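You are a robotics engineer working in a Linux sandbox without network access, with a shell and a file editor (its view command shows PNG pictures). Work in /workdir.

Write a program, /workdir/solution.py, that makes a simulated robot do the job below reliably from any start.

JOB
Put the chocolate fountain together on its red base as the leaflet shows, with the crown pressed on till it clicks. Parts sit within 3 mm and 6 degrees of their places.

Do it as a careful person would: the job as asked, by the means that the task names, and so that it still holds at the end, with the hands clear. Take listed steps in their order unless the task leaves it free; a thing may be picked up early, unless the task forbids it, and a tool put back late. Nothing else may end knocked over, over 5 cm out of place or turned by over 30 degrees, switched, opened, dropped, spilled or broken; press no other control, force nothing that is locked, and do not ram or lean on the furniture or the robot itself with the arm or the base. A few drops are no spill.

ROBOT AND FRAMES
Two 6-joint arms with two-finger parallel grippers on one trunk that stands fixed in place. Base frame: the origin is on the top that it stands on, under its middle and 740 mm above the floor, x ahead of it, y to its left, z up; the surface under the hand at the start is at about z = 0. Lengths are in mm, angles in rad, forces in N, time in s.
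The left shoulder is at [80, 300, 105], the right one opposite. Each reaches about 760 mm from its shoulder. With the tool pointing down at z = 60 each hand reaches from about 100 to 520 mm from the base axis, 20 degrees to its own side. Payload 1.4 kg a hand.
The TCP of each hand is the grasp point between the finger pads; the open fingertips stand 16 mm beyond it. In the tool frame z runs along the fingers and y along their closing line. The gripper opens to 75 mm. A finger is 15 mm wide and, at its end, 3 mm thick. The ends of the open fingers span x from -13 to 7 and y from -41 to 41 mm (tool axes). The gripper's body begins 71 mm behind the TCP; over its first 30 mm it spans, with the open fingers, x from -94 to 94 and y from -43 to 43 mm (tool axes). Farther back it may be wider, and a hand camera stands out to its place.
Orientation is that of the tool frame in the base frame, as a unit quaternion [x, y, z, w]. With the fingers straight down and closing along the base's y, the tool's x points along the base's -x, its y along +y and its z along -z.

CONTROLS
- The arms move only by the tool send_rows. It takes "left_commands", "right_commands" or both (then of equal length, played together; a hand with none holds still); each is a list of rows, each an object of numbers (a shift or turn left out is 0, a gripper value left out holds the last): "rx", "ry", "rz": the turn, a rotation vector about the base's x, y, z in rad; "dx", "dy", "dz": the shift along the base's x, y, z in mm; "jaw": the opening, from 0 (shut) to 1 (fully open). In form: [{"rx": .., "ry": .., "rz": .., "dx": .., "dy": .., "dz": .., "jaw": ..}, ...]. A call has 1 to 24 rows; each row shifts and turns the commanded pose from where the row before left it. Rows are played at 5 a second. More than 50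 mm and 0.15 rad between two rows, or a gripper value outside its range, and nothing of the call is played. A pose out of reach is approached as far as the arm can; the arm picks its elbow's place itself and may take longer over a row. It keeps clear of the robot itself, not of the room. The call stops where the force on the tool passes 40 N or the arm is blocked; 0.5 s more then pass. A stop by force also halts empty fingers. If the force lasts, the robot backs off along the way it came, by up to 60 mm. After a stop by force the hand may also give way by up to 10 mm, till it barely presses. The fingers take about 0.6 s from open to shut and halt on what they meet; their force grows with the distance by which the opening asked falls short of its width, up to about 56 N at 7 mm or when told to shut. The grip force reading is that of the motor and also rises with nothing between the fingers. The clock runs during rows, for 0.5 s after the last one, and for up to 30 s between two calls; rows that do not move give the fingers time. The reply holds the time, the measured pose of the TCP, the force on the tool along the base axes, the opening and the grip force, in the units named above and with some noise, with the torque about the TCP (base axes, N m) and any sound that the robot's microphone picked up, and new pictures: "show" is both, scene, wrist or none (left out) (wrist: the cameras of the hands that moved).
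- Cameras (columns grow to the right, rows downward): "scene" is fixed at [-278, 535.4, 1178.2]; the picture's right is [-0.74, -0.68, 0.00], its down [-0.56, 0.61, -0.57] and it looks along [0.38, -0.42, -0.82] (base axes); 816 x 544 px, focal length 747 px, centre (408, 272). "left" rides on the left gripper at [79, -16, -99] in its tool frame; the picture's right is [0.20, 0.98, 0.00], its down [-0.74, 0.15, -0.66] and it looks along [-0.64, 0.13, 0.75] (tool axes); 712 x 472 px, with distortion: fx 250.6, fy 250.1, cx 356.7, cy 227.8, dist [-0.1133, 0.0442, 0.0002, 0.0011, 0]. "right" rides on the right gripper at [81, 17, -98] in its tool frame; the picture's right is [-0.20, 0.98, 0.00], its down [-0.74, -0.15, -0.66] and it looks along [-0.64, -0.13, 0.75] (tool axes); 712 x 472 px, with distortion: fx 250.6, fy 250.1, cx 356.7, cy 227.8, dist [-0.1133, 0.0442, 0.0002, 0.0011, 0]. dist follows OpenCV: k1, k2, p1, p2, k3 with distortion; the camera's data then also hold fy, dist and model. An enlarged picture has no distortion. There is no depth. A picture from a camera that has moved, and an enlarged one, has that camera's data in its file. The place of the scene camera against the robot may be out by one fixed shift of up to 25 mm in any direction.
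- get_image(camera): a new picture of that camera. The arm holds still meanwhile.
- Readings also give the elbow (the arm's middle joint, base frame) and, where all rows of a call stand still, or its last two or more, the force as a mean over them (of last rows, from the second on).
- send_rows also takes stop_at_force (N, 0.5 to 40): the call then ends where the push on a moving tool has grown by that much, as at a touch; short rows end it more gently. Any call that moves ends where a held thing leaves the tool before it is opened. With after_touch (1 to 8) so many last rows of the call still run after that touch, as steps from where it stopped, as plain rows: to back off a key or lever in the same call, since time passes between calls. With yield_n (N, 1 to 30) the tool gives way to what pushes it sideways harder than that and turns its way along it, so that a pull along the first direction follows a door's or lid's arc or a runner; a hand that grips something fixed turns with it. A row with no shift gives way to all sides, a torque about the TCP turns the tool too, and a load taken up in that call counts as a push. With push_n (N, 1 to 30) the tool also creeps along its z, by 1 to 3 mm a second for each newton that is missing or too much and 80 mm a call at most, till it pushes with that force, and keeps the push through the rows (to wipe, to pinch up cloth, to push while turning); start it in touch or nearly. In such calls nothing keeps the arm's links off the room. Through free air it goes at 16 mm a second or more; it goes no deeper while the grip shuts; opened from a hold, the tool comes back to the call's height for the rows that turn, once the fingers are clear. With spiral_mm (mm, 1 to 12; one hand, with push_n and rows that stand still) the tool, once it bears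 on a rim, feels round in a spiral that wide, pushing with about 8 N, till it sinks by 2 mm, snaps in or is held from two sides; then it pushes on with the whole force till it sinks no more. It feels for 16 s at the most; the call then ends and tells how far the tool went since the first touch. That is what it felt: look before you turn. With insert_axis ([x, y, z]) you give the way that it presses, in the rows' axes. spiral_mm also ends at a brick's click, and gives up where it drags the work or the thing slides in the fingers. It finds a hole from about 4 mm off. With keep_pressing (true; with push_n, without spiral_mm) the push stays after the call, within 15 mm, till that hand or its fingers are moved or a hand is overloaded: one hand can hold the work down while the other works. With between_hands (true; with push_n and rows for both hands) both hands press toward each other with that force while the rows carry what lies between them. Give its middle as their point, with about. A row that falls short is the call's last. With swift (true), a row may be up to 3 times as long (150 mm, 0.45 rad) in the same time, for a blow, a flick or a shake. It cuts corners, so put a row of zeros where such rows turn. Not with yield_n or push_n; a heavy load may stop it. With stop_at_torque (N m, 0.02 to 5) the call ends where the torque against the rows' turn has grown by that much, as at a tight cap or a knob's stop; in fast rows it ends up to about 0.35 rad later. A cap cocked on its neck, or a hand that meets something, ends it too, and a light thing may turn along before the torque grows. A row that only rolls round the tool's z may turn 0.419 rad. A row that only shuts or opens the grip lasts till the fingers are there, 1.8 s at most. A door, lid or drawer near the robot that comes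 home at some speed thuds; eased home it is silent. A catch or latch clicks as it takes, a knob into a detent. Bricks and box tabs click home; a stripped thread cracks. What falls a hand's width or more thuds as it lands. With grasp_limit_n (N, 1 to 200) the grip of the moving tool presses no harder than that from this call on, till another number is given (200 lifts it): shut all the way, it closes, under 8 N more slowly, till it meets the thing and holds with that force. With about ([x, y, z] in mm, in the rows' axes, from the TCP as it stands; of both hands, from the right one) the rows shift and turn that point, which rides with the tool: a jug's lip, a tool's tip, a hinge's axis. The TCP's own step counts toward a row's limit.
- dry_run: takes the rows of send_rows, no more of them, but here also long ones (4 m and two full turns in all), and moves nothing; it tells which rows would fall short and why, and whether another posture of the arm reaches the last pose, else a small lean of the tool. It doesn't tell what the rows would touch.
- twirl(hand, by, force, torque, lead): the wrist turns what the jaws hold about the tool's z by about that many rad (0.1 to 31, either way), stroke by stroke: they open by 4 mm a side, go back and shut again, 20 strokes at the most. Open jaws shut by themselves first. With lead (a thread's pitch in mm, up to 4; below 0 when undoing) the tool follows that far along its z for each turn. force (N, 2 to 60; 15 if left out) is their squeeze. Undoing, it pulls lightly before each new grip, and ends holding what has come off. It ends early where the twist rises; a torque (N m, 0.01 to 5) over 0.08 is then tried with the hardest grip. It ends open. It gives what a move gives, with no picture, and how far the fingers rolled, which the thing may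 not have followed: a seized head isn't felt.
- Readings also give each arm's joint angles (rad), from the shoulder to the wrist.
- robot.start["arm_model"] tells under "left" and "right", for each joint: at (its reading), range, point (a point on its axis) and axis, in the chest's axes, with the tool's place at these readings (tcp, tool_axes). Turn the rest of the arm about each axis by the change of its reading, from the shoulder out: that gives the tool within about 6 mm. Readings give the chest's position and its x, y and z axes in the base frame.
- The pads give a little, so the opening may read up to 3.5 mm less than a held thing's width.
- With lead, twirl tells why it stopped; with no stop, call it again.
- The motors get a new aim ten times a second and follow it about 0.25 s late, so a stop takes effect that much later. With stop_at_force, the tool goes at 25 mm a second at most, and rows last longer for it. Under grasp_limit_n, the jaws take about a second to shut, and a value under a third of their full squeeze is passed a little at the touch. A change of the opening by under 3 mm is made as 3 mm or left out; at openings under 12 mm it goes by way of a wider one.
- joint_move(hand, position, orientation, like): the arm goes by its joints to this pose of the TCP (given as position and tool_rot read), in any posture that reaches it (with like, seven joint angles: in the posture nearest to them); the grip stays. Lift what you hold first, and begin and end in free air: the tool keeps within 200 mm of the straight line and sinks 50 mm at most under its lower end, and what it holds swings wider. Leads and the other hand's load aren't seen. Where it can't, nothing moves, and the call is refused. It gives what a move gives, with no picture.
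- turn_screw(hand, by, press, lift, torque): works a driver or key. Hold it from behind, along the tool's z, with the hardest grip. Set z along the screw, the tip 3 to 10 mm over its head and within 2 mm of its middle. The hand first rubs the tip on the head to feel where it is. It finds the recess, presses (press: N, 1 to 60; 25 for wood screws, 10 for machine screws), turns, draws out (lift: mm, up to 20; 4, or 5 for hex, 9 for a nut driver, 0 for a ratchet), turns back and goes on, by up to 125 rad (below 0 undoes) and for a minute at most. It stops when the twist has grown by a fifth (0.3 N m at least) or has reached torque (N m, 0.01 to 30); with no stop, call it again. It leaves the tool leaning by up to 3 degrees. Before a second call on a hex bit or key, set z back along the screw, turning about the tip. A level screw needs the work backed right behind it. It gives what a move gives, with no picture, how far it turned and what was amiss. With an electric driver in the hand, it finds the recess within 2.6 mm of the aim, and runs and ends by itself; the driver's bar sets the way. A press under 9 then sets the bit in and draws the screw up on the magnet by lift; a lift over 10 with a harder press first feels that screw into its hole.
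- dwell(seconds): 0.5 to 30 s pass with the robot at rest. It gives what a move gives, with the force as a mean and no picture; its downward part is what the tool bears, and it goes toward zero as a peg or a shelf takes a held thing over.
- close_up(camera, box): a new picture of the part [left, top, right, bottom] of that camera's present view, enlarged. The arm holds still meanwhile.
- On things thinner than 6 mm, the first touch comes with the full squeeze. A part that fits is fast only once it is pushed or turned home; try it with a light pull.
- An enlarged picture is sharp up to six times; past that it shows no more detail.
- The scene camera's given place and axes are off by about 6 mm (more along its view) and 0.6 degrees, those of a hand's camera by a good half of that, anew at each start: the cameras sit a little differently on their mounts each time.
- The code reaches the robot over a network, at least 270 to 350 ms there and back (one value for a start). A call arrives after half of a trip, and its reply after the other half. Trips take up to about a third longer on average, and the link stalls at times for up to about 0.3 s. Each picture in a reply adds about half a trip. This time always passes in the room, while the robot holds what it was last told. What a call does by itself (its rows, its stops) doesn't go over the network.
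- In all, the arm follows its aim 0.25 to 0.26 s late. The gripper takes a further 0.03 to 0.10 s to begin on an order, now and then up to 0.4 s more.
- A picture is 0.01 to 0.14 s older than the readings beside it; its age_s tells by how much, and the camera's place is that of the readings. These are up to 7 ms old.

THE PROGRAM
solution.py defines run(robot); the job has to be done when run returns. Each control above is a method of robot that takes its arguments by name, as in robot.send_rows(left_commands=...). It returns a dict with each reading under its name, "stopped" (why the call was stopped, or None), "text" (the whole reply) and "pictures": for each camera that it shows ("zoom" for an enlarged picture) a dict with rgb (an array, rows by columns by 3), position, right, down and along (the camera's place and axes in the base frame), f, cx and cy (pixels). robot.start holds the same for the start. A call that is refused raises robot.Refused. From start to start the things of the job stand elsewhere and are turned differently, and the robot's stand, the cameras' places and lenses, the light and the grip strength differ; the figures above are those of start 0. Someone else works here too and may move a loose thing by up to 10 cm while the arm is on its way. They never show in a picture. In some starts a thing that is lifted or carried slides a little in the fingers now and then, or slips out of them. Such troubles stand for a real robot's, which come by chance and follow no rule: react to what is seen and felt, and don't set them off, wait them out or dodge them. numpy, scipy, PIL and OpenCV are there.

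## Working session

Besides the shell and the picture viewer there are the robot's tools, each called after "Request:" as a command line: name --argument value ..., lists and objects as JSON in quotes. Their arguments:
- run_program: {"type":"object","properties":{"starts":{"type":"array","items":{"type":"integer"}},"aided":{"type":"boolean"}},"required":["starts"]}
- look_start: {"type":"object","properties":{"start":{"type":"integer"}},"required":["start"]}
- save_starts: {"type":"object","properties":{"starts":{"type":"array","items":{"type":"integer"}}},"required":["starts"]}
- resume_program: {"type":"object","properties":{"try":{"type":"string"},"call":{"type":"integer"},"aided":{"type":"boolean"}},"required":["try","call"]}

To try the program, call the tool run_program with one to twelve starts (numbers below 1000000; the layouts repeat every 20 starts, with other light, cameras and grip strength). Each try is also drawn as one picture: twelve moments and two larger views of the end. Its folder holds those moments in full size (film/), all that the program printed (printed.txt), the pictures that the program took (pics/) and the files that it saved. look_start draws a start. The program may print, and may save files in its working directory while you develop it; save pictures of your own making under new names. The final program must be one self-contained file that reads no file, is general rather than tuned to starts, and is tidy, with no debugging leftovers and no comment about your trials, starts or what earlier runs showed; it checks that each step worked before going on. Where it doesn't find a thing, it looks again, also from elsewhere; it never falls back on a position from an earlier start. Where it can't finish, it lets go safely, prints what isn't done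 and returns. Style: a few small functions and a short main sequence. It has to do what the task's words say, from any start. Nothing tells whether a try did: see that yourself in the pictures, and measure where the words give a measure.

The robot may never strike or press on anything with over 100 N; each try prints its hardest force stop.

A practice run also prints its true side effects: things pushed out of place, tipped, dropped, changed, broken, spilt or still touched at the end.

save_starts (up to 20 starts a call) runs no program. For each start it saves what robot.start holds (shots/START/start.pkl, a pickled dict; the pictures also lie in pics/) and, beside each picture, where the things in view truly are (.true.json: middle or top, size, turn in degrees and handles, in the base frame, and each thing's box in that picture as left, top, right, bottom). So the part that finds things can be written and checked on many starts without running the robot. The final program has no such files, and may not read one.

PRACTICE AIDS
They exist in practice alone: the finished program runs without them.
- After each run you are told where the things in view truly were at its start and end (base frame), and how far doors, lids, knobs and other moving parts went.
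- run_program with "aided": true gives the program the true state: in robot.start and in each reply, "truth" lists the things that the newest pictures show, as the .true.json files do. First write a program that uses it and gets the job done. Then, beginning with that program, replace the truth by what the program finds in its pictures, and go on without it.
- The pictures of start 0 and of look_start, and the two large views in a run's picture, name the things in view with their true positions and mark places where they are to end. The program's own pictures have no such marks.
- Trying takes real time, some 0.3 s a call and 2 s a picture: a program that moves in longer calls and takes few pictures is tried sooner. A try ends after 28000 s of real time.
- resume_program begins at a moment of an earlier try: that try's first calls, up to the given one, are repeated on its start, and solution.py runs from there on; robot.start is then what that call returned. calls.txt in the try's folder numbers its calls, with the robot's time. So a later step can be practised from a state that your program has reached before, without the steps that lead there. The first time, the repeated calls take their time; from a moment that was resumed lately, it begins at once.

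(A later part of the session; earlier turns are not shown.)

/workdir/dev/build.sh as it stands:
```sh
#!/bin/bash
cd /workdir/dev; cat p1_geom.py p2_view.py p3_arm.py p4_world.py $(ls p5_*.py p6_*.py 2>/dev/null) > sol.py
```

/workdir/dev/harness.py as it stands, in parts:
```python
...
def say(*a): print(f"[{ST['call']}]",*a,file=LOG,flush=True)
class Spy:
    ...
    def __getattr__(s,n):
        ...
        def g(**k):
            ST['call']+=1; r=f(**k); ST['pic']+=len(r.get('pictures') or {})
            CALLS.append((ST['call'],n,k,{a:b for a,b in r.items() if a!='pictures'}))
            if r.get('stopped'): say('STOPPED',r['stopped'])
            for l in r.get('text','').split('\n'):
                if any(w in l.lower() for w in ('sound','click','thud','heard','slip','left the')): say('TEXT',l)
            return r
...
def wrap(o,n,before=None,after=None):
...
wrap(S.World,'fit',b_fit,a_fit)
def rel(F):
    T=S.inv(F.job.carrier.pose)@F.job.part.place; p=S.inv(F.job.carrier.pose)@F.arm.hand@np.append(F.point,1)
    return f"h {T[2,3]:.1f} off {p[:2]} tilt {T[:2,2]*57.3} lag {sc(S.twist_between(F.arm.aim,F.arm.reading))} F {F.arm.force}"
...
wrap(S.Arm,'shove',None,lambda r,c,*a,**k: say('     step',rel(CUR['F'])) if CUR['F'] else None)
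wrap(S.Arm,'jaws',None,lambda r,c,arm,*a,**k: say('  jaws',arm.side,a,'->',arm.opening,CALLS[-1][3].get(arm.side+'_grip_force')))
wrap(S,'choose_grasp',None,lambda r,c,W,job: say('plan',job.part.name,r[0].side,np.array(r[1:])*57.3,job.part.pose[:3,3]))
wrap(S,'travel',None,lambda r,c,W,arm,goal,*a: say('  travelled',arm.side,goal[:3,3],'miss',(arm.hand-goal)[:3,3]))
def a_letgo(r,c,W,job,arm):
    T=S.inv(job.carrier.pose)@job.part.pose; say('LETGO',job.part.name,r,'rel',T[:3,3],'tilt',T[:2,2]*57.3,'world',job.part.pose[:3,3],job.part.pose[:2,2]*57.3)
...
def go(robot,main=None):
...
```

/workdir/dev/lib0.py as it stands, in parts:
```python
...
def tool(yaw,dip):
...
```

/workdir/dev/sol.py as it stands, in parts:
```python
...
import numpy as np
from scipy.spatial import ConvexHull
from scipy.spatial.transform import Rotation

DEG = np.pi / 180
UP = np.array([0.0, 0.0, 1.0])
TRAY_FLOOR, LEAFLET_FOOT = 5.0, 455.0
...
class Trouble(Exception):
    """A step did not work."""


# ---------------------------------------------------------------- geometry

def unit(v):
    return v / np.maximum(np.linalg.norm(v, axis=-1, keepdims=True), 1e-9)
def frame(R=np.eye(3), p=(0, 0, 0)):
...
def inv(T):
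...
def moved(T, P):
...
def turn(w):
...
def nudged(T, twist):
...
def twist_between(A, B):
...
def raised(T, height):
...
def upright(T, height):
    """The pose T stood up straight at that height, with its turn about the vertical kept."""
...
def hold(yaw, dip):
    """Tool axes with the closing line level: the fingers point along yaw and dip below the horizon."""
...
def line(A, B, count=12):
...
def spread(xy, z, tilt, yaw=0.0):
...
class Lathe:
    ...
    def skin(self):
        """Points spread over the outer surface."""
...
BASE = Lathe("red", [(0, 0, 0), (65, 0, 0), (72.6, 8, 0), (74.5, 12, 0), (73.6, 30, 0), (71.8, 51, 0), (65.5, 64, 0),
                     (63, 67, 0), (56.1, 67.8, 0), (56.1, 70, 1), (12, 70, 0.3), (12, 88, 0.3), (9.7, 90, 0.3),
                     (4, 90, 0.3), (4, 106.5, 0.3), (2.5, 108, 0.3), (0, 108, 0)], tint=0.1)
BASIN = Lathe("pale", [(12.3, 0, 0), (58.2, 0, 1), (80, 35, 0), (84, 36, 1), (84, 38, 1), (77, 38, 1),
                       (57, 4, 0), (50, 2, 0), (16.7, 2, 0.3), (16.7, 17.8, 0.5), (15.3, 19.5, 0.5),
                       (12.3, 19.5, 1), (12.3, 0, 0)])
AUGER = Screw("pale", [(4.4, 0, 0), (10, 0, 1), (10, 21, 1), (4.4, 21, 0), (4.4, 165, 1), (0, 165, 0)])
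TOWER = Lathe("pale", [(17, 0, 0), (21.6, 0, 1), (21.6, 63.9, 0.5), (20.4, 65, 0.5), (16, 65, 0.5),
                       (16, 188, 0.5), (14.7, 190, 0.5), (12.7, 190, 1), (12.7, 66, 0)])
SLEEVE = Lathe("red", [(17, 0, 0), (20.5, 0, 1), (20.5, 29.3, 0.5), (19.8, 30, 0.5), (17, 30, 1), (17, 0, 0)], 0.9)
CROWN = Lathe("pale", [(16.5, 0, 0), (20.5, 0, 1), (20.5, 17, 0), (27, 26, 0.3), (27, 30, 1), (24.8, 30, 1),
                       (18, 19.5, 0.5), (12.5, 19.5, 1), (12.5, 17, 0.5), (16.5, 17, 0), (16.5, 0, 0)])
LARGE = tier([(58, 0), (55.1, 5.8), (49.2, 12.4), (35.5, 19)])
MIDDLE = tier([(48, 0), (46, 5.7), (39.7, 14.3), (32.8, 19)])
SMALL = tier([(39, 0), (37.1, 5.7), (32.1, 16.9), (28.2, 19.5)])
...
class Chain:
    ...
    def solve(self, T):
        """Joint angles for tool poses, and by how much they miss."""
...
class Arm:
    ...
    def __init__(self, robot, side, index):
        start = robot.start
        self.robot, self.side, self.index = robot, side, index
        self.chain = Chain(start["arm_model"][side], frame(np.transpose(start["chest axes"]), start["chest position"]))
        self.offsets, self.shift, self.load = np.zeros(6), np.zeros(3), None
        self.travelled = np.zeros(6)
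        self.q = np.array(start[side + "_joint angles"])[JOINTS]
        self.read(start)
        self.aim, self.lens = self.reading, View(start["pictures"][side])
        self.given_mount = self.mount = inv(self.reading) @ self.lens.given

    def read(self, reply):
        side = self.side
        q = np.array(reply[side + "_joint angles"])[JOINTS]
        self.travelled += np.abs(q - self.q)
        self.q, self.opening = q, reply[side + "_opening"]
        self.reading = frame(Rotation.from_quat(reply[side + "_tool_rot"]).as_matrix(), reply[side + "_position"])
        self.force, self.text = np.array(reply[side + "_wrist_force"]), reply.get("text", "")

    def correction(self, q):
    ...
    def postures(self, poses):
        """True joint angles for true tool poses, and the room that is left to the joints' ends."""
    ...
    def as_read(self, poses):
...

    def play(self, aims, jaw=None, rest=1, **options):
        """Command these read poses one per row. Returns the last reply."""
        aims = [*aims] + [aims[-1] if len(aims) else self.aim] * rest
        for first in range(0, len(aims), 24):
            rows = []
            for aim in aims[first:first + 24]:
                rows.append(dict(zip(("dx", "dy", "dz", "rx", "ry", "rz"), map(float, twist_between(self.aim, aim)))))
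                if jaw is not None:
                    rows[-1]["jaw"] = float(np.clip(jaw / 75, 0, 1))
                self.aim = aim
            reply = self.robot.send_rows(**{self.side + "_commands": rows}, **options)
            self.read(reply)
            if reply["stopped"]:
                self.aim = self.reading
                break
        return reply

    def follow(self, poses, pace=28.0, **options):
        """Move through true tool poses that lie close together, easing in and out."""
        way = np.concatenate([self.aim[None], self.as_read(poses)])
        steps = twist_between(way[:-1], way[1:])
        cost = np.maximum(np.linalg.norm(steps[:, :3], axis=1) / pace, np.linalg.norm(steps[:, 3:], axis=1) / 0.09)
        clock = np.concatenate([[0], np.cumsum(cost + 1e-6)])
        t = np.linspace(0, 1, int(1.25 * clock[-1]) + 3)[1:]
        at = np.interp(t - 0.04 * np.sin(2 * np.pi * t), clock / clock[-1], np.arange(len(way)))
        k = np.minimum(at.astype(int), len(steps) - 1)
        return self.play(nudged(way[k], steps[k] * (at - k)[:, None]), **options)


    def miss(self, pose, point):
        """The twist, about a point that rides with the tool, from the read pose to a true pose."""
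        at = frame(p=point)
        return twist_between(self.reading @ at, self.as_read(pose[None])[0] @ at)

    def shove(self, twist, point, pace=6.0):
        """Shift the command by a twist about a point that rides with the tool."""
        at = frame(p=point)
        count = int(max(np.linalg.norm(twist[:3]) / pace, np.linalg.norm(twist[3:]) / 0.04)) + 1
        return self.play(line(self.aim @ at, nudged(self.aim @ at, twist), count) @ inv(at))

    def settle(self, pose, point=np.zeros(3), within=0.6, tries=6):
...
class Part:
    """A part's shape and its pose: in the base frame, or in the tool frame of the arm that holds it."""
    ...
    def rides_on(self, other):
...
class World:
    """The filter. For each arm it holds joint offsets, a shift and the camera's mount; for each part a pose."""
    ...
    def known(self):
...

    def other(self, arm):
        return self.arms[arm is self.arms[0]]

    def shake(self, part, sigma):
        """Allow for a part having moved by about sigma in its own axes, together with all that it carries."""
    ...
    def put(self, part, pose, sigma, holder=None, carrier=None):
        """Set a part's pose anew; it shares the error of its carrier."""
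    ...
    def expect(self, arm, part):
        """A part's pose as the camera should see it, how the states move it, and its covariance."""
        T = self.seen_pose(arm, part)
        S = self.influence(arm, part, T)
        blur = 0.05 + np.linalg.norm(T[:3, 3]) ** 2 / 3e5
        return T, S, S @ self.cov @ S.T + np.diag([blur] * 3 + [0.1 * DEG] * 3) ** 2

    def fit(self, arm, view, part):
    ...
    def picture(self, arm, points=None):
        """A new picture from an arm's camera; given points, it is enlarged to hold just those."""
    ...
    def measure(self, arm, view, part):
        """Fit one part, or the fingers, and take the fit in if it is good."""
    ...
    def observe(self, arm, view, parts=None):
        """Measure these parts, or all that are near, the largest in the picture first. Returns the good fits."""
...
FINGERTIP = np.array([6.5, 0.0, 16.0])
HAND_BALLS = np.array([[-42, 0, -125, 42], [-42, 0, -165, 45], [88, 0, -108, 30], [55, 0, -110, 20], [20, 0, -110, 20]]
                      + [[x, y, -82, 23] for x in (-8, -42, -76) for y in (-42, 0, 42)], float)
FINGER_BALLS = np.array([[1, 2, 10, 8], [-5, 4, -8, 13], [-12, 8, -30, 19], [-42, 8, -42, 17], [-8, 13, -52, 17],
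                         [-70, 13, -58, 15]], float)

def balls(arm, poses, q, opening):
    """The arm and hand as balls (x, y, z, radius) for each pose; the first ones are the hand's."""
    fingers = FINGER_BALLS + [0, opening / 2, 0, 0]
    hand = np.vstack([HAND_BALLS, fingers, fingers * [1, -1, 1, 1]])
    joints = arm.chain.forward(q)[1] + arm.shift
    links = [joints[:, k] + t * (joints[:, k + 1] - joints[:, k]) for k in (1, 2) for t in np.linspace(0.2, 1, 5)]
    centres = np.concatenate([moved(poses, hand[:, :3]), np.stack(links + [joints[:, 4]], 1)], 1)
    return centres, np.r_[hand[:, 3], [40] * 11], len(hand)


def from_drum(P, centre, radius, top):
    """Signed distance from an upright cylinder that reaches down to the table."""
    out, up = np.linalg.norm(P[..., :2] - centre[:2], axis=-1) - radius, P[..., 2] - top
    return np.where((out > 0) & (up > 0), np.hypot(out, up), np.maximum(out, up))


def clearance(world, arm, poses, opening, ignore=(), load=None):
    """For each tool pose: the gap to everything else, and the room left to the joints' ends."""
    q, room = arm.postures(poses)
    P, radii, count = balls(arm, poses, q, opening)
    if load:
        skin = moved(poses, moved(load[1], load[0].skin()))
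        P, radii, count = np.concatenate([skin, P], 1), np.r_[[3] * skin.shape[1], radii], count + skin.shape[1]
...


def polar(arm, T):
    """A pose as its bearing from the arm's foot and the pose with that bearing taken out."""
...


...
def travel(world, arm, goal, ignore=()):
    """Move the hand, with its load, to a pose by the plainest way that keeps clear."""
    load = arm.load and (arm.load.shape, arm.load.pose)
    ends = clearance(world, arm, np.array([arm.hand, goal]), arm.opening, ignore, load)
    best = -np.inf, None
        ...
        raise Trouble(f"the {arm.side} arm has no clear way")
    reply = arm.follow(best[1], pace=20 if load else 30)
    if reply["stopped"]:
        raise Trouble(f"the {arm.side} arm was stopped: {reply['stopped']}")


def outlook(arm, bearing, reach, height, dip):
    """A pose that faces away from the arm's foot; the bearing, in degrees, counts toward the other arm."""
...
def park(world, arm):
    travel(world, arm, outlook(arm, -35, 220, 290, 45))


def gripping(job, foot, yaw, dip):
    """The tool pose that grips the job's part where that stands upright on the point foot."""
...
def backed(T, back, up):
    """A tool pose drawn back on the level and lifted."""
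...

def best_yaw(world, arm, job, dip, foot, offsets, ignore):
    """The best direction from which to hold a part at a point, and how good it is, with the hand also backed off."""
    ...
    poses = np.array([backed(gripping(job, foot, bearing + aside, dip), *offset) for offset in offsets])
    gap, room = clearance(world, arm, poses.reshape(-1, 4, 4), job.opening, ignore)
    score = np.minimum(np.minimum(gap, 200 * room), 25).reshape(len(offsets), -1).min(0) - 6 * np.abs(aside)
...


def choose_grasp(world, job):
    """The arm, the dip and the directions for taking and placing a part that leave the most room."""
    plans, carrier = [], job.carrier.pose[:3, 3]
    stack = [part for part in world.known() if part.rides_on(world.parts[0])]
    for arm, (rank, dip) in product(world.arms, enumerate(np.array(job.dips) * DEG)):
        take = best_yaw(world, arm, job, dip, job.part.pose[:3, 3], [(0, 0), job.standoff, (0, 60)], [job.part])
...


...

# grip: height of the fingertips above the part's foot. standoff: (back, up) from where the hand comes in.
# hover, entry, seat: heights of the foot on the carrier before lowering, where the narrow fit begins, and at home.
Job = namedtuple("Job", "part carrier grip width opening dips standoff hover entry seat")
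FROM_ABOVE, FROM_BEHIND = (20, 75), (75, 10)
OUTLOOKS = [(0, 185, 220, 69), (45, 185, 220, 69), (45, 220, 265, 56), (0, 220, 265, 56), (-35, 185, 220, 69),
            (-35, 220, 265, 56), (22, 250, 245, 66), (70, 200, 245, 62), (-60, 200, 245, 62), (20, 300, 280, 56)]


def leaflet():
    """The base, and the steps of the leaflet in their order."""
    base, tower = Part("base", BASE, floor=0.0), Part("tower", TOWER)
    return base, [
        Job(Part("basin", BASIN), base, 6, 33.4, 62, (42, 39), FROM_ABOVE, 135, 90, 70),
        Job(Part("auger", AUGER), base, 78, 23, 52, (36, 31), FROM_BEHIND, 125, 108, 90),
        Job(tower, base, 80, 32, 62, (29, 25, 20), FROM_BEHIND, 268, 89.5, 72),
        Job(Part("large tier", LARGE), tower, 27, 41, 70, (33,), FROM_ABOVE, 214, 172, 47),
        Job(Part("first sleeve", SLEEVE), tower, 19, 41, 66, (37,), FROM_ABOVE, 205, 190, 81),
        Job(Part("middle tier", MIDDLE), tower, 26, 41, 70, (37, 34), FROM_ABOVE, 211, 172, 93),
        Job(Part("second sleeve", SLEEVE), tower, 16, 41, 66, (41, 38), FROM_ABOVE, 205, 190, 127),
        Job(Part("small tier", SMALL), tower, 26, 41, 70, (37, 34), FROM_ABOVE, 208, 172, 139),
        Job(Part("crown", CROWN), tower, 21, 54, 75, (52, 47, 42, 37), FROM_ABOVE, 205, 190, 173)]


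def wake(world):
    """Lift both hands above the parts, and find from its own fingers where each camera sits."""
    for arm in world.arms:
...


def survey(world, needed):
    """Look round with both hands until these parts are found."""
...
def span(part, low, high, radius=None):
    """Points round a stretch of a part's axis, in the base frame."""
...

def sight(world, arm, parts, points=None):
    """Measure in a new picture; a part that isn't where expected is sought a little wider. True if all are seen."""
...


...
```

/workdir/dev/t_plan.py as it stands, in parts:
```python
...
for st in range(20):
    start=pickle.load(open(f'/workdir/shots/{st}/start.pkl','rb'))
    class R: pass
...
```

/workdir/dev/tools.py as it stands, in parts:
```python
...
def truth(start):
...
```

View /workdir/pics/dbg.png

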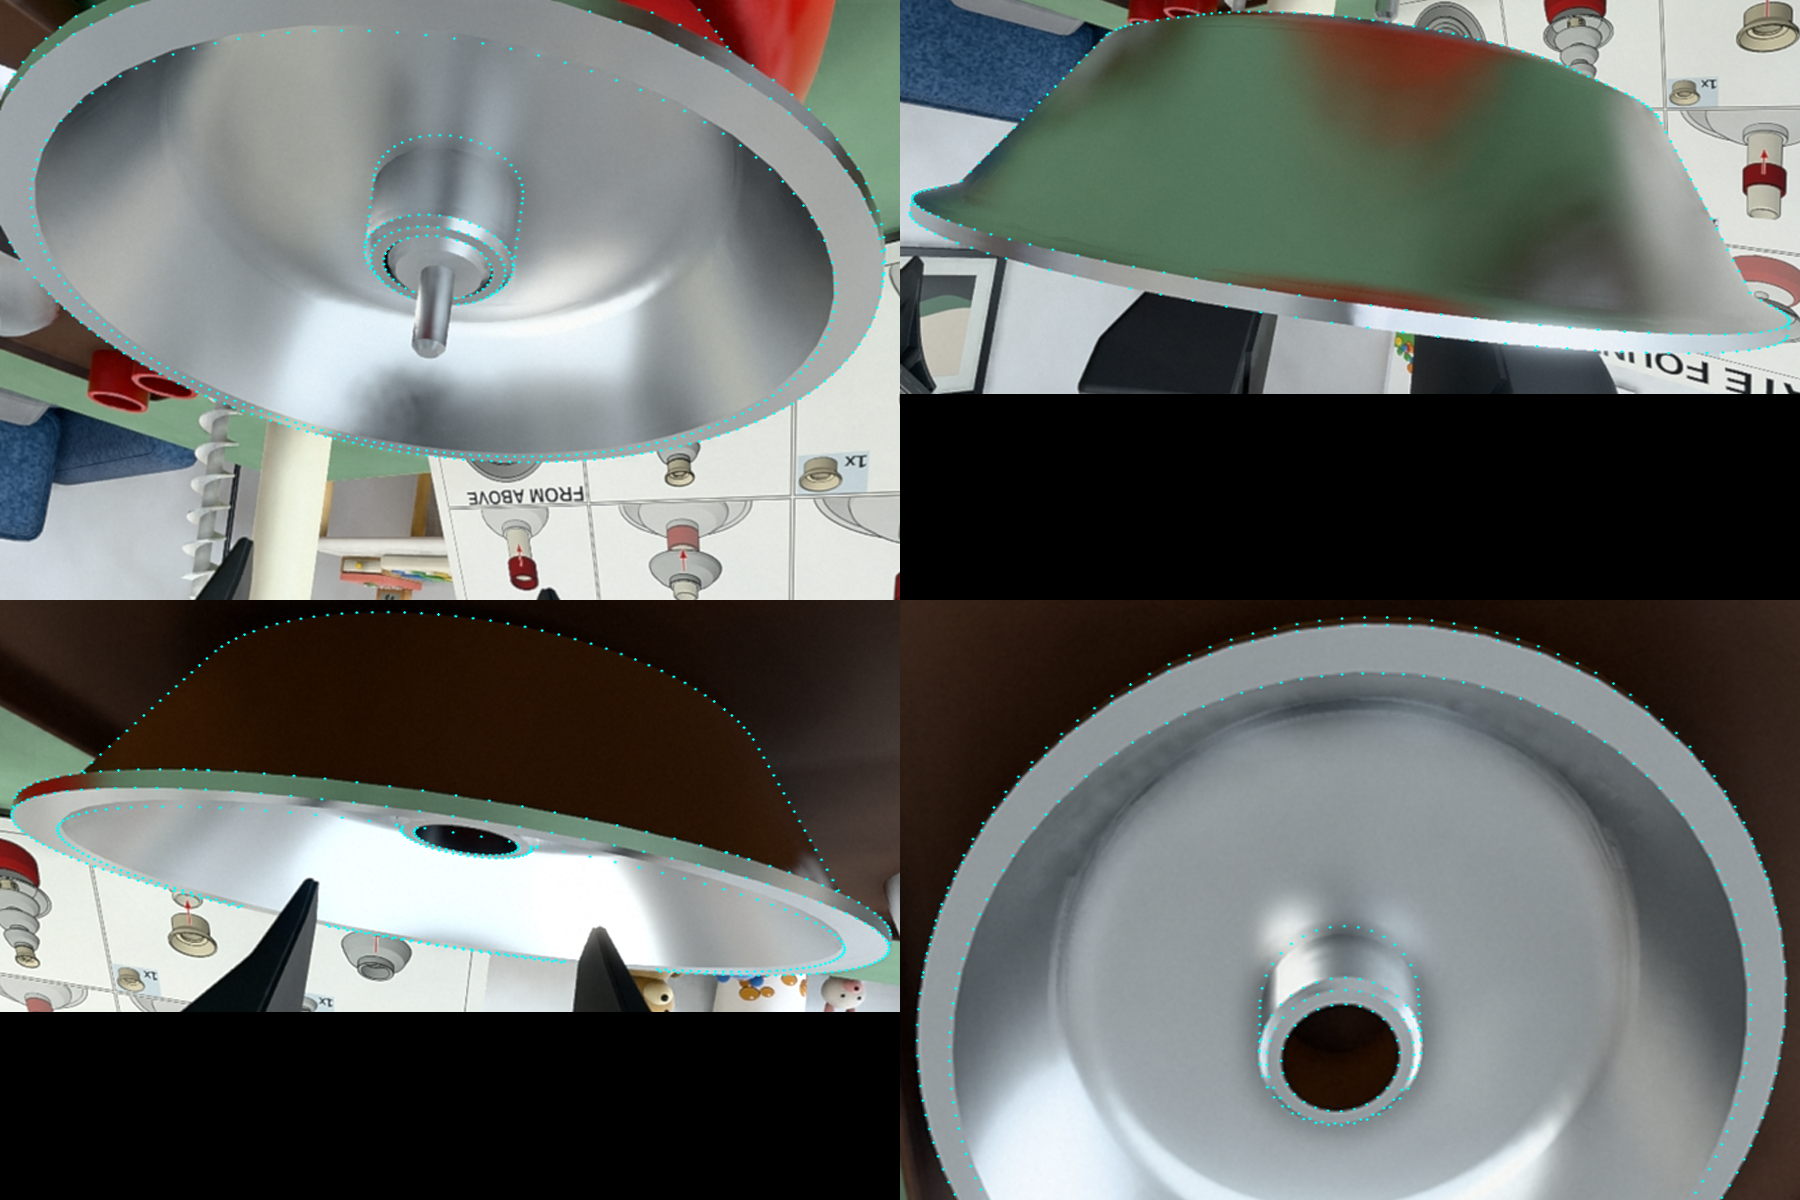

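```bash
cd /workdir/dev; python3 - <<'E'
import re
def sub(path,a,b,cnt=1):
    s=open(path).read(); assert a in s,(path,a); open(path,'w').write(s.replace(a,b,cnt))
sub('p1_geom.py','''[(12.3, 0, 0), (58.2, 0, 1), (80, 35, 0), (84, 36, 1), (84, 38, 1), (77, 38, 1),
                       (57, 4, 0), (50, 2, 0), (16.7, 2, 0.3), (16.7, 17.8, 0.5), (15.3, 19.5, 0.5),
                       (12.3, 19.5, 1), (12.3, 0, 0)])''','''[(12.3, 0, 0), (52.5, 0, 0), (61.3, 4.2, 0), (79.1, 34.1, 0), (84, 36, 1), (84, 38, 1),
                       (78, 38, 1), (59, 6, 0), (51, 2, 0), (16.7, 2, 0.3), (16.7, 18, 0.5), (15.3, 19.6, 0.5),
                       (12.3, 19.6, 1), (12.3, 0, 0)])''')
sub('p1_geom.py','''    """A step did not work."""
''','''    """A step did not work."""


class Slipped(Trouble):
    """The held part has left the fingers."""
''')
sub('p1_geom.py','from scipy.spatial import ConvexHull\n','from scipy.spatial import ConvexHull\nfrom scipy.spatial.distance import cdist\n')
s=open('p3_arm.py').read()
i=s.index('    def play(')
s=s[:i]+'''    def play(self, aims, jaw=None, rest=1, **options):
        """Command these read poses, one per row. Returns why the arm was stopped, if it was."""
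        aims = [*aims] + [aims[-1] if len(aims) else self.aim] * rest
        for first in range(0, len(aims), 24):
            rows = []
            for aim in aims[first:first + 24]:
                rows.append(dict(zip(("dx", "dy", "dz", "rx", "ry", "rz"), map(float, twist_between(self.aim, aim)))))
                if jaw is not None:
                    rows[-1]["jaw"] = float(np.clip(jaw / 75, 0, 1))
                self.aim = aim
            reply = self.robot.send_rows(**{self.side + "_commands": rows}, **options)
            self.read(reply)
            if reply["stopped"]:
                self.read(self.robot.dwell(seconds=1))
                self.aim = self.reading
            if self.load and self.opening < self.least_opening:
                raise Slipped(f"the {self.load.name} slipped out of the fingers")
            if reply["stopped"]:
                return reply["stopped"]

    def follow(self, poses, pace=28.0):
        """Move through true tool poses that lie close together, easing in and out."""
        way = np.concatenate([self.aim[None], self.as_read(poses)])
        steps = twist_between(way[:-1], way[1:])
        cost = np.maximum(np.linalg.norm(steps[:, :3], axis=1) / pace, np.linalg.norm(steps[:, 3:], axis=1) / 0.09)
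        clock = np.concatenate([[0], np.cumsum(cost + 1e-6)])
        t = np.linspace(0, 1, int(1.25 * clock[-1]) + 3)[1:]
        at = np.interp(t - 0.04 * np.sin(2 * np.pi * t), clock / clock[-1], np.arange(len(way)))
        k = np.minimum(at.astype(int), len(steps) - 1)
        stopped = self.play(nudged(way[k], steps[k] * (at - k)[:, None]))
        if stopped:
            raise Trouble(f"the {self.side} arm was stopped: {stopped}")

    def miss(self, pose, point):
        """The twist, about a point that rides with the tool, from the read pose to a true pose."""
        at = frame(p=point)
        return twist_between(self.reading @ at, self.as_read(pose[None])[0] @ at)

    def shove(self, twist, point=np.zeros(3), pace=6.0):
        """Shift the command by a twist about a point that rides with the tool."""
        at = frame(p=point)
        count = int(max(np.linalg.norm(twist[:3]) / pace, np.linalg.norm(twist[3:]) / 0.04)) + 1
        return self.play(line(self.aim @ at, nudged(self.aim @ at, twist), count) @ inv(at))

    def settle(self, pose, point, within, tries=8):
        """Go to a near pose, adding to the command what friction and sag leave over."""
        added = np.zeros(6)
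        for k in range(tries):
            miss = self.miss(pose, point)
            sizes = np.array([np.linalg.norm(miss[:2]), abs(miss[2]) - 1, np.linalg.norm(miss[3:]) / DEG - 0.2])
            twist = miss * np.repeat(np.where(sizes > 2.5, 1, 0.75) * (sizes > 0.6 * within), [2, 1, 3])
            added += twist * (k > 0)
            if sizes.max() < within or np.linalg.norm(added[:3]) > 10 or self.shove(twist, point, 5 + sizes.max() / 5):
                break

    def jaws(self, opening):
        if abs(opening - self.opening) > 2:
            self.play([], jaw=opening, rest=4)
'''
s=s.replace('''self.offsets, self.shift, self.load = np.zeros(6), np.zeros(3), None
        self.travelled = np.zeros(6)''','''self.offsets, self.shift, self.travelled = np.zeros(6), np.zeros(3), np.zeros(6)
        self.load, self.least_opening, self.clicks = None, 0.0, 0''')
s=s.replace('''        self.force, self.text = np.array(reply[side + "_wrist_force"]), reply.get("text", "")
''','''        self.force = np.array(reply[side + "_wrist_force"])
        self.clicks += "click" in reply.get("text", "").lower()
''')
open('p3_arm.py','w').write(s)

sub('p4_world.py','''        blur = 0.05 + np.linalg.norm(T[:3, 3]) ** 2 / 3e5
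        return T, S, S @ self.cov @ S.T + np.diag([blur] * 3 + [0.1 * DEG] * 3) ** 2
''','''        blur, depth = 0.05 + np.linalg.norm(T[:3, 3]) ** 2 / 3e5, np.r_[0.007 * T[:3, 3], 0, 0, 0]
        noise = np.diag([blur] * 3 + [0.1 * DEG] * 3) ** 2 + np.outer(depth, depth) * (part is not None)
        return T, S, S @ self.cov @ S.T + noise
''')
sub('p4_world.py','''    def other(self, arm):''','''    def stack(self):
        return [part for part in self.known() if part.rides_on(self.parts[0])]

    def other(self, arm):''')

s=open('p5_plan.py').read()
i=s.index('def balls('); j=s.index('def from_drum')
s=s[:i]+'''def balls(arm, poses, q, opening):
    """The load, hand and arm as balls for each pose: centres, radii, and how many come before the arm's."""
    fingers = FINGER_BALLS + [0, opening / 2, 0, 0]
    load = [[*point, 3] for point in moved(arm.load.pose, arm.load.shape.skin())] if arm.load else np.zeros((0, 4))
    hand = np.vstack([load, HAND_BALLS, fingers, fingers * [1, -1, 1, 1]])
    joints = arm.chain.forward(q)[1] + arm.shift
    links = [joints[:, k] + t * (joints[:, k + 1] - joints[:, k]) for k in (1, 2) for t in np.linspace(0.2, 1, 5)]
    centres = np.concatenate([moved(poses, hand[:, :3]), np.stack(links + [joints[:, 4]], 1)], 1)
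    return centres, np.r_[hand[:, 3], [40] * 11], len(hand)


'''+s[j:]
i=s.index('def clearance('); j=s.index('def polar')
s=s[:i]+'''def clearance(world, arm, poses, opening, ignore=(), axes=3):
    """For each tool pose: the gap to everything else, and the room left to the joints' ends.

    With axes=2 the other arm is kept clear of at any height."""
    q, room = arm.postures(poses)
    P, radii, count = balls(arm, poses, q, opening)
    gaps = [from_drum(P, np.zeros(2), 45, 900), np.maximum(LEAFLET_FOOT + 0.35 * P[..., 2] - P[..., 0], P[..., 2] - 270),
            np.where(np.arange(len(radii)) < count, from_drum(P, arm.chain.foot, 55, 140), 99)]
    for part in world.known():
        if not part.holder and part not in ignore:
            gaps += [from_drum(P, part.pose[:3, 3], r, part.pose[2, 3] + z) for r, z in part.shape.drums]
    other = world.other(arm)
    if other not in ignore:
        centres, sizes, _ = balls(other, other.hand[None], other.q[None] + other.offsets, other.opening)
        gaps.append([(cdist(some[:, :axes], centres[0, :, :axes]) - sizes - 10).min(1) for some in P])
    return (np.min(gaps, 0) - radii).min(1), room


'''+s[j:]
s=s.replace('''    load = arm.load and (arm.load.shape, arm.load.pose)
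''','').replace(', ignore, load)',', ignore)')
s=s.replace('''    reply = arm.follow(best[1], pace=20 if load else 30)
    if reply["stopped"]:
        raise Trouble(f"the {arm.side} arm was stopped: {reply['stopped']}")
''','''    arm.follow(best[1], pace=20 if arm.load else 30)
''')
s=s.replace('''    travel(world, arm, outlook(arm, -35, 220, 290, 45))
''','''    goal = outlook(arm, -35, 220, 290, 45)
    if np.linalg.norm((goal - arm.hand)[:3, 3]) > 30:
        travel(world, arm, goal)


def side_view(world, arm, target, across):
    """A pose from which the hand's camera sees the target, as nearly as may be square to the direction across."""
    options = np.array(list(product((-1, 1), range(-45, 46, 15), (215, 255, 300, 350), range(-30, 31, 15), (36, 46))))
    side, askew, far, aside, dip = options.T
    bearing = across + (90 * side + askew) * DEG
    R = hold(bearing + aside * DEG, dip * DEG)
    eyes = np.column_stack([target[0] - far * np.cos(bearing), target[1] - far * np.sin(bearing),
                            150 + 0.55 * target[2] + 0 * far])
    poses = frame(R, eyes - R @ arm.mount[:3, 3])
    gap, room = clearance(world, arm, poses, 75, axes=2)
    room = np.minimum(np.minimum(gap, 250 * room), 25)
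    score = 3 * room - 0.4 * np.abs(askew) - 0.1 * far - 0.25 * np.abs(aside) - 0.3 * dip
    return poses[score.argmax()] if room[score.argmax()] > 12 else None
''')
s=s.replace('''    gap, room = clearance(world, arm, poses.reshape(-1, 4, 4), job.opening, ignore)''','''    gap, room = clearance(world, arm, poses.reshape(-1, 4, 4), job.opening, [*ignore, world.other(arm)])''')
s=s.replace('''    plans, carrier = [], job.carrier.pose[:3, 3]
    stack = [part for part in world.known() if part.rides_on(world.parts[0])]
''','''    plans, carrier, stack = [], job.carrier.pose[:3, 3], world.stack()
''')
open('p5_plan.py','w').write(s)

s=open('p6_job.py').read()
i=s.index('# grip: height'); j=s.index('def wake(')
s=s[:i]+'''# grip: height of the fingertips above the part's foot. standoff: (back, up) from where the hand comes in.
# hover, seat: heights of the foot on the carrier before lowering and at home.
# gates: where each narrow fit begins, as the foot's height on the carrier and the entering edge's on the part.
Job = namedtuple("Job", "part carrier grip width opening dips standoff hover gates seat")
FROM_ABOVE, FROM_BEHIND = (20, 75), (75, 10)
OUTLOOKS = [(0, 185, 220, 69), (45, 185, 220, 69), (45, 220, 265, 56), (0, 220, 265, 56), (-35, 185, 220, 69),
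            (-35, 220, 265, 56), (22, 250, 245, 66), (70, 200, 245, 62), (-60, 200, 245, 62), (20, 300, 280, 56)]


def leaflet():
    """The base, and the steps of the leaflet in their order."""
    base, tower = Part("base", BASE, floor=0.0), Part("tower", TOWER)
    return base, [
        Job(Part("basin", BASIN), base, 6, 33.4, 62, (42, 39), FROM_ABOVE, 125, [(90, 0)], 70),
        Job(Part("auger", AUGER), base, 78, 23, 52, (36, 31), FROM_BEHIND, 128, [(108, 0)], 90),
        Job(tower, base, 80, 32, 62, (29, 25, 20), FROM_BEHIND, 270, [(179, 65), (89.5, 0)], 72),
        Job(Part("large tier", LARGE), tower, 27, 41, 70, (33,), FROM_ABOVE, 208, [(172, 18)], 47),
        Job(Part("first sleeve", SLEEVE), tower, 19, 41, 66, (37,), FROM_ABOVE, 208, [(190, 0)], 81),
        Job(Part("middle tier", MIDDLE), tower, 26, 41, 70, (37, 34), FROM_ABOVE, 208, [(172, 18)], 93),
        Job(Part("second sleeve", SLEEVE), tower, 16, 41, 66, (41, 38), FROM_ABOVE, 208, [(190, 0)], 127),
        Job(Part("small tier", SMALL), tower, 26, 41, 70, (37, 34), FROM_ABOVE, 208, [(172, 18)], 139),
        Job(Part("crown", CROWN), tower, 21, 54, 75, (52, 47, 42, 37), FROM_ABOVE, 208, [(190, 0)], 173)]


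'''+s[j:]
i=s.index('def sight(')
s=s[:i]+'''def sight(world, arm, part, points=None):
    """Measure in a new picture; the part is sought a little wider if it isn't where expected. True if it is seen."""
    view = world.picture(arm, points)
    if part in world.observe(arm, view):
        return True
    cov = world.cov
    world.shake(part, spread(6, 8, 5, part.shape.loose_yaw) if part.holder else spread(10, 1, 0.5))
    if world.measure(arm, view, part):
        return True
    world.cov = cov
    return False


def take(world, job, arm, dip, yaw):
    """Close in on a part, looking at each stage, then grip and lift it. Tells whether it is held."""
    part = job.part

    def stage(share):
        return backed(gripping(job, part.pose[:3, 3], yaw, dip), *(share * np.array(job.standoff)))

    park(world, world.other(arm))
    arm.jaws(job.opening)
    travel(world, arm, stage(1))
    for share in (1, 0.4, 0):
        arm.settle(stage(share), FINGERTIP, 4 if share else 1.5, tries=3)
        world.shake(part, spread(1.5, 0.1, 0.1, 0.1))
        if not sight(world, arm, part, None if share == 1 else span(part, 0, job.grip + 30)):
            arm.follow(line(arm.hand, stage(1)))
            part.pose = None
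            return False
    arm.settle(stage(0), FINGERTIP, 0.8)
    arm.jaws(0)
    world.put(part, inv(arm.hand) @ part.pose, spread(1.5, 1, 1.5, part.shape.loose_yaw / 3), holder=arm)
    arm.load, arm.least_opening = part, job.width - 9
    arm.shove(np.r_[40 * UP, 0, 0, 0], pace=4)
    return holds(world, arm, job)


def holds(world, arm, job):
    world.shake(job.part, spread(0.7, 2, 1.5, job.part.shape.loose_yaw / 10))
    return abs(arm.opening - job.width) < 7 and sight(world, arm, job.part, span(job.part, 0, job.grip + 25))


class Fitting:
    """Brings a held part down its carrier's axis, while the other hand's camera watches from the side."""

    def __init__(self, world, job, arm, dip, yaw):
        self.world, self.job, self.arm, self.yaw, self.axes = world, job, arm, yaw, hold(yaw, dip)
        self.eyes, self.bias, self.lead = [arm], np.zeros(3), 0.0

    def pose(self, height):
        """The tool pose that has the part's foot at that height on the axis."""
        held, carrier = self.job.part.pose, self.job.carrier.pose
        R = turn(np.cross(self.axes @ held[:3, 2], carrier[:3, 2])) @ self.axes
        return frame(R, raised(carrier, height)[:3, 3] + self.bias - R @ held[:3, 3])

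    @property
    def point(self):
        """The middle of the edge that enters next, in the tool frame."""
        return raised(self.job.part.pose, self.lead)[:3, 3]

    @property
    def height(self):
        return (inv(self.job.carrier.pose) @ self.job.part.place)[2, 3]

    @property
    def miss(self):
        return self.arm.miss(self.pose(self.height), self.point)

    def approach(self):
        """Carry the part over its carrier, and bring the other hand to watch."""
        world, job, arm = self.world, self.job, self.arm
        travel(world, arm, backed(self.pose(job.hover + 10), 45, 0))
        world.shake(world.parts[0], spread(1.5, 0.1, 0.1))
        world.shake(job.carrier, spread(0.1, 0.1, 0.3 * (job.carrier is not world.parts[0])))
        if not holds(world, arm, job):
            raise Trouble("lost")
        if not set(world.observe(arm, world.picture(arm))) & set(world.stack()):
            raise Trouble("stack lost")
        arm.settle(self.pose(job.hover), self.point, 2, tries=3)
        watcher = world.other(arm)
        place = side_view(world, watcher, raised(job.carrier.pose, job.gates[-1][0])[:3, 3], self.yaw)
        if place is not None:
            watcher.jaws(75)
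            travel(world, watcher, place)
            world.observe(watcher, world.picture(watcher))
            self.eyes.append(watcher)

    def look(self):
        world, job, height = self.world, self.job, self.height
        world.shake(job.part, spread(0.5, 1, 0.8, job.part.shape.loose_yaw / 10))
        points = np.vstack([span(job.part, 0, min(job.part.shape.height, 110)), span(job.carrier, height - 55, height, 25)])
        if not any([sight(world, eye, job.part, points) for eye in self.eyes]):
            raise Trouble(f"lost sight of the {job.part.name}")

    def align(self, height, within):
        """Hold the part at a height, and correct by sight till it is on the axis."""
        for _ in range(3):
            self.arm.settle(self.pose(height), self.point, 1.5, tries=3)
            before = self.miss
            self.look()
            if np.linalg.norm((self.miss - before)[:2]) < within + 0.5:
                break
        self.arm.settle(self.pose(height), self.point, within)

    def step(self, down, slack):
        """Command a step down the axis, steering out what the hand is off by more than slack."""
        height, miss = self.height, self.miss
        steer = miss * [0.6, 0.6, 0, 0.3, 0.3, 0.3]
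        steer[:2] *= max(0, 1 - slack / (np.linalg.norm(miss[:2]) + 1e-6))
        onward = self.arm.miss(self.pose(height - down), self.point) - miss
        return self.arm.shove(onward + steer, self.point, max(down / 2.5, 1.5))

    def lower(self, end, step, slack):
        """Go down step by step to a height (True), or till the hand falls behind its command (False)."""
        lags = []
        while self.height > end + 0.8:
            stopped = self.step(np.clip(self.height - end, 1.5, step), slack)
            lags.append((self.arm.reading - self.arm.aim)[2, 3])
            if stopped or lags[-1] - min(lags[-5:]) > 4.5 or len(lags) > 80:
                return False
        return True

    def thread(self, gate, lead):
        """Get the part's next edge past the start of a narrow fit, feeling round it if sight is not enough."""
        self.lead, ahead = lead, self.axes[:, 1]
        self.lower(gate + 6, 12, 0.3)
        for aside, forward in ((0, 0), (0, 0), (0, 1.3), (0, -1.3), (1.3, 0), (-1.3, 0)):
            self.bias = aside * ahead + forward * np.cross(ahead, UP)
            self.align(gate + 5, 0.5)
            through = self.lower(gate - 8, 2, 0.2)
            self.look()
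            if through and self.height < gate - 4 and np.linalg.norm(self.miss[3:]) < 5 * DEG:
                self.bias = np.zeros(3)
                return
        raise Trouble(f"the {self.job.part.name} does not go on")

    def sink(self):
        """Lower the threaded part to its seat; where it binds, ease off and straighten it."""
        seat = self.job.seat
        for _ in range(4):
            if self.lower(seat + 8, 9, 0.6) and self.lower(seat, 3, 0.6) or self.height < seat + 3:
                return
            self.arm.shove(np.r_[5 * UP, 0, 0, 0])
            self.look()
            self.arm.settle(self.pose(self.height), self.point, 0.8, tries=3)

    def press(self):
        """Push the part home. Tells whether it clicked."""
        arm, clicks, free = self.arm, self.arm.clicks, self.arm.force[2]
        for _ in range(20):
            if self.step(1.5, 0.4) or arm.clicks > clicks or abs(arm.force[2] - free) > 33:
                break
        arm.shove(np.r_[max((arm.reading - arm.aim)[2, 3] - 2, 0) * UP, 0, 0, 0])
        return arm.clicks > clicks


def put_on(world, job, arm, dip, yaw):
    """Thread the held part on and lower it to its seat."""
    fitting = Fitting(world, job, arm, dip, yaw)
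    fitting.approach()
    fitting.align(job.hover, 1.0)
    for gate in job.gates:
        fitting.thread(*gate)
    if job.part.shape is CROWN:
        fitting.press()
    else:
        fitting.sink()
    return fitting


def let_go(world, job, fitting):
    """Open, draw back, and see whether the part sits at its place."""
    part, arm = job.part, fitting.arm
    seat = frame(upright(part.place, 0)[:3, :3], raised(job.carrier.pose, job.seat)[:3, 3])
    arm.load = None
    arm.jaws(job.opening)
    world.put(part, seat, spread(0.5, 3, 1.2, part.shape.loose_yaw / 2), carrier=job.carrier)
    arm.follow(line(arm.hand, backed(arm.hand, *(FROM_ABOVE if part.shape is BASIN else (50, 14)))), pace=10)
    seen = [sight(world, eye, part, span(part, -25, min(part.shape.height, 120))) for eye in fitting.eyes[::-1]]
    sits = inv(job.carrier.pose) @ part.pose
    return any(seen) and abs(sits[2, 3] - job.seat) < 2.5 and sits[2, 2] > np.cos(5 * DEG)


def assemble(world, job):
    for _ in range(4):
        survey(world, [job.part])
        arm, dip, take_yaw, give_yaw = choose_grasp(world, job)
        if take(world, job, arm, dip, take_yaw):
            if not let_go(world, job, put_on(world, job, arm, dip, give_yaw)):
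                raise Trouble(f"the {job.part.name} is not seated")
            if job.part.shape is TOWER:
                world.parts[2].covered = True
            return
        if arm.load:
            raise Trouble("not held")
    raise Trouble(f"cannot take the {job.part.name}")


def run(robot):
    base, jobs = leaflet()
    world = World(robot, [base] + [job.part for job in jobs])
    wake(world)
    survey(world, world.parts)
    for job in jobs:
        assemble(world, job)
    for arm in world.arms:
        park(world, arm)
'''
open('p6_job.py','w').write(s)

s=open('harness.py').read()
i=s.index('def rel(F)'); j=s.index('wrap(S.Arm,\'jaws\'')
s=s[:i]+'''TR=dict(t=None)
def truth_of(part):
    t=None
    for c in CALLS[::-1][:1]: t=c[3].get('truth')
    if not t: return ''
    key=[k for k in ('base','basin','auger','large','middle','small','sleeve','crown','tower') if k in part.name][0]
    c=[x for x in t if key in x['name'] and 'tray' not in x['name']]
    if not c: return ''
    x=min(c,key=lambda x:np.linalg.norm(np.array(x['centre'])-part.place[:3,3]))
    return f"{key} {x['centre']} z{x['foot_top_z'][0]:.0f} t{x['tilt']}"
def rel(F):
    T=S.inv(F.job.carrier.pose)@F.job.part.place; p=S.inv(F.job.carrier.pose)@F.arm.hand@np.append(F.point,1)
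    B=(S.turn(-F.yaw*S.UP)@F.job.carrier.pose[:3,:3])[:2,:2]; H=S.turn(-F.yaw*S.UP)
    l=S.twist_between(F.arm.aim,F.arm.reading)
    return f"h {T[2,3]:.1f} off {B@p[:2]} tilt {B@T[:2,2]*57.3} lag {H@l[:3]} F {H@F.arm.force}"
wrap(S.Fitting,'lower',None,lambda r,c,F,*a:say('  lowered',a,r,rel(F)))
wrap(S.Fitting,'align',None,lambda r,c,F,*a:say('  aligned',a,F.bias if F.bias.any() else '',rel(F)))
wrap(S.Fitting,'look',lambda F:rel(F).split(' lag')[0],lambda r,c,F:say('  look',c,'->',rel(F).split(' lag')[0],truth_of(F.job.part),truth_of(F.job.carrier)))
wrap(S.Fitting,'step',None,lambda r,c,F,*a:say('     step',rel(F)))
wrap(S.Fitting,'press',None,lambda r,c,F,*a:say('  PRESS',r,rel(F)))
def a_side(r,c,W,arm,target,across):
    if r is None: say('  NO side view'); return
    e=(r@arm.mount)[:3,3]; d=target-e; say('  side view',arm.side,e,'far %.0f angle %.0f'%(np.hypot(*d[:2]),(np.arctan2(d[1],d[0])-across)*57.3))
wrap(S,'side_view',None,a_side)
'''+s[j:]
s=s.replace("def a_letgo(r,c,W,job,arm):","def a_letgo(r,c,W,job,F):")
s=s.replace("""            if r.get('stopped'): say""","""            if ST['call']==1: say(list(r))
            if r.get('stopped'): say""")
open('harness.py','w').write(s)
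E
bash build.sh; python3 t_plan.py | head -8
cat > /workdir/solution.py <<'E'
import sys; sys.path.insert(0,'/workdir/dev')
import harness
def run(robot): harness.go(robot)
E
cat > t_side.py <<'E'
from tools import *
from sol import *
for st in (0,8,5,2):
    start=pickle.load(open(f'/workdir/shots/{st}/start.pkl','rb'))
    class R: pass
    R.start=start; base,jobs=leaflet(); W=World(R,[base]+[j.part for j in jobs]); tr=truth(st)
    for p in W.parts:
        k=[i for i,(n,x) in enumerate(tr) if n in p.name][0]; W.put(p,frame(p=tr.pop(k)[1]),spread(1,1,1))
    out=[]; t=time.time()
    for j in jobs:
        for a in W.arms: a.reading=outlook(a,-35,220,290,45); a.q=a.chain.solve(a.reading)[0]
        arm,dip,y0,y1=choose_grasp(W,j)
        W.put(j.part,inv(gripping(j,j.part.pose[:3,3],y0,dip))@j.part.pose,spread(1,1,1),holder=arm); arm.load=j.part
        F=Fitting(W,j,arm,dip,y1); arm.reading=F.pose(j.hover); arm.q=arm.chain.solve(arm.reading)[0]; o=W.other(arm)
        tg=raised(j.carrier.pose,j.gates[-1][0])[:3,3]; t0=time.time(); r=side_view(W,o,tg,y1); t0=time.time()-t0
        if r is None: out.append('None')
        else:
            e=(r@o.mount)[:3,3]; d=tg-e; out.append('%s:%.0f/%.0f/%.0f/%.0f'%(o.side[0],np.hypot(*d[:2]),(np.arctan2(d[1],d[0])-y1)*57.3,(np.arctan2(r[1,2],r[0,2])-np.arctan2(d[1],d[0]))*57.3,-np.arcsin(r[2,2])*57.3))
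        arm.load=None; W.put(j.part,raised(j.carrier.pose,j.seat),spread(1,1,1),carrier=j.carrier)
    print(st,int(base.pose[1,3]),' '.join(out),f'{t0:.1f}s')
E
python3 t_side.py
```

```text
0 -50 l42:24/25 r36:21/25 r29:22/25 r33:22/25 r37:10/25 r37:21/25 r41:25/25 l37:22/25 l47:21/25 0.6s
1 -50 l42:25/25 r36:21/25 r29:22/25 r33:22/25 r37:10/25 r37:21/25 r41:25/25 l37:22/25 l47:21/25 0.6s
2 200 l42:25/22 r36:24/25 l29:12/22 l33:23/22 l37:22/23 l37:23/25 l41:25/25 l37:25/25 l47:25/25 0.7s
3 -50 l42:23/25 r36:21/25 r29:22/25 r33:22/25 r37:10/25 r37:21/25 r41:25/25 l37:22/25 l47:21/25 0.6s
4 -50 l42:25/25 r36:21/25 r29:22/25 r33:22/25 r37:10/25 r37:21/25 r41:25/25 l37:22/25 l47:21/25 0.6s
5 150 l42:23/22 r36:23/25 r29:24/25 r33:22/25 r37:20/25 r37:25/25 r41:25/25 l37:25/25 l52:25/25 0.7s
6 -50 l42:24/25 r36:21/25 r29:22/25 r33:22/25 r37:10/25 r37:21/25 r41:25/25 l37:22/25 l47:21/25 0.6s
7 150 l42:23/22 r36:23/25 r29:24/25 r33:22/25 r37:20/25 r37:25/25 r41:25/25 l37:25/25 l52:25/25 0.7s
0 -50 r:300/90/-0/36 l:255/-90/0/36 l:255/-90/0/36 l:255/-90/0/36 l:255/-90/0/36 l:255/-90/0/36 l:255/-90/0/36 r:255/90/0/36 r:255/90/0/36 0.1s
8 100 r:255/90/0/36 l:255/-90/0/36 l:255/-90/0/36 l:255/-90/0/36 l:255/-90/0/36 l:255/-90/0/36 l:255/-90/0/36 r:255/90/0/36 r:255/90/0/36 0.1s
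5 150 r:255/105/-30/36 l:255/-90/0/36 l:255/-90/0/36 l:255/-90/0/36 l:255/-90/0/36 l:255/-90/0/36 l:255/-90/0/36 r:255/90/0/36 r:255/90/0/36 0.1s
2 200 r:300/105/0/36 l:255/-90/0/46 r:215/90/-30/36 r:255/105/-0/36 r:255/90/0/36 r:255/90/0/36 r:255/90/0/36 r:255/90/0/36 r:255/90/0/36 0.2s
```

Request:
run_program --starts '[8]' --aided true

```text
start 8: the program ran to its end; ended at 337 s after 209 calls; force stops 0; side effects: cf tower is still touched; picture: runs/011_start8/film.png
truly, at the start (base frame, mm): red fountain base middle [290.0, 100.0, 54.0], turned -90.0 degrees; steel fountain basin middle [318.0, 333.0, 24.0], turned -176.0 degrees; white spiral auger middle [375.0, -140.0, 88.0], turned 180.0 degrees; cream fountain tower middle [375.0, -63.0, 100.0], turned -180.0 degrees; large steel tier middle [260.0, -253.0, 22.0], turned -180.0 degrees; red spacer sleeve middle [375.0, -215.0, 20.0], turned -180.0 degrees; middle steel tier middle [258.0, -100.0, 22.0], turned -180.0 degrees; red spacer sleeve middle [375.0, -288.0, 20.0], turned 180.0 degrees; small steel tier middle [362.0, 496.0, 22.0], turned -176.0 degrees; cream fountain crown middle [248.0, 489.0, 20.0], turned -176.0 degrees; brown basin tray middle [314.0, 393.0, 7.0], turned -176.0 degrees; brown tower tray middle [300.0, -175.0, 12.0], turned -180.0 degrees; fountain leaflet middle [563.0, 124.0, 133.0], turned -91.0 degrees
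truly, at the end (base frame, mm): red fountain base middle [291.0, 99.0, 54.0], turned -91.0 degrees; steel fountain basin middle [290.0, 100.0, 89.0], turned 147.0 degrees; white spiral auger middle [291.0, 99.0, 173.0], turned -147.0 degrees; cream fountain tower middle [261.0, 57.0, 371.0], turned -167.0 degrees; large steel tier middle [260.0, -253.0, 22.0], turned -180.0 degrees; red spacer sleeve middle [375.0, -215.0, 20.0], turned -180.0 degrees; middle steel tier middle [258.0, -100.0, 22.0], turned -180.0 degrees; red spacer sleeve middle [375.0, -288.0, 20.0], turned -180.0 degrees; small steel tier middle [362.0, 496.0, 22.0], turned -176.0 degrees; cream fountain crown middle [248.0, 489.0, 20.0], turned -176.0 degrees; brown basin tray middle [314.0, 393.0, 7.0], turned -176.0 degrees; fountain leaflet middle [563.0, 124.0, 133.0], turned -91.0 degrees; brown tower tray middle [300.0, -175.0, 12.0], turned -180.0 degrees
FAILED Trouble('stack lost')
real 365 cpu 46 pics 71
```

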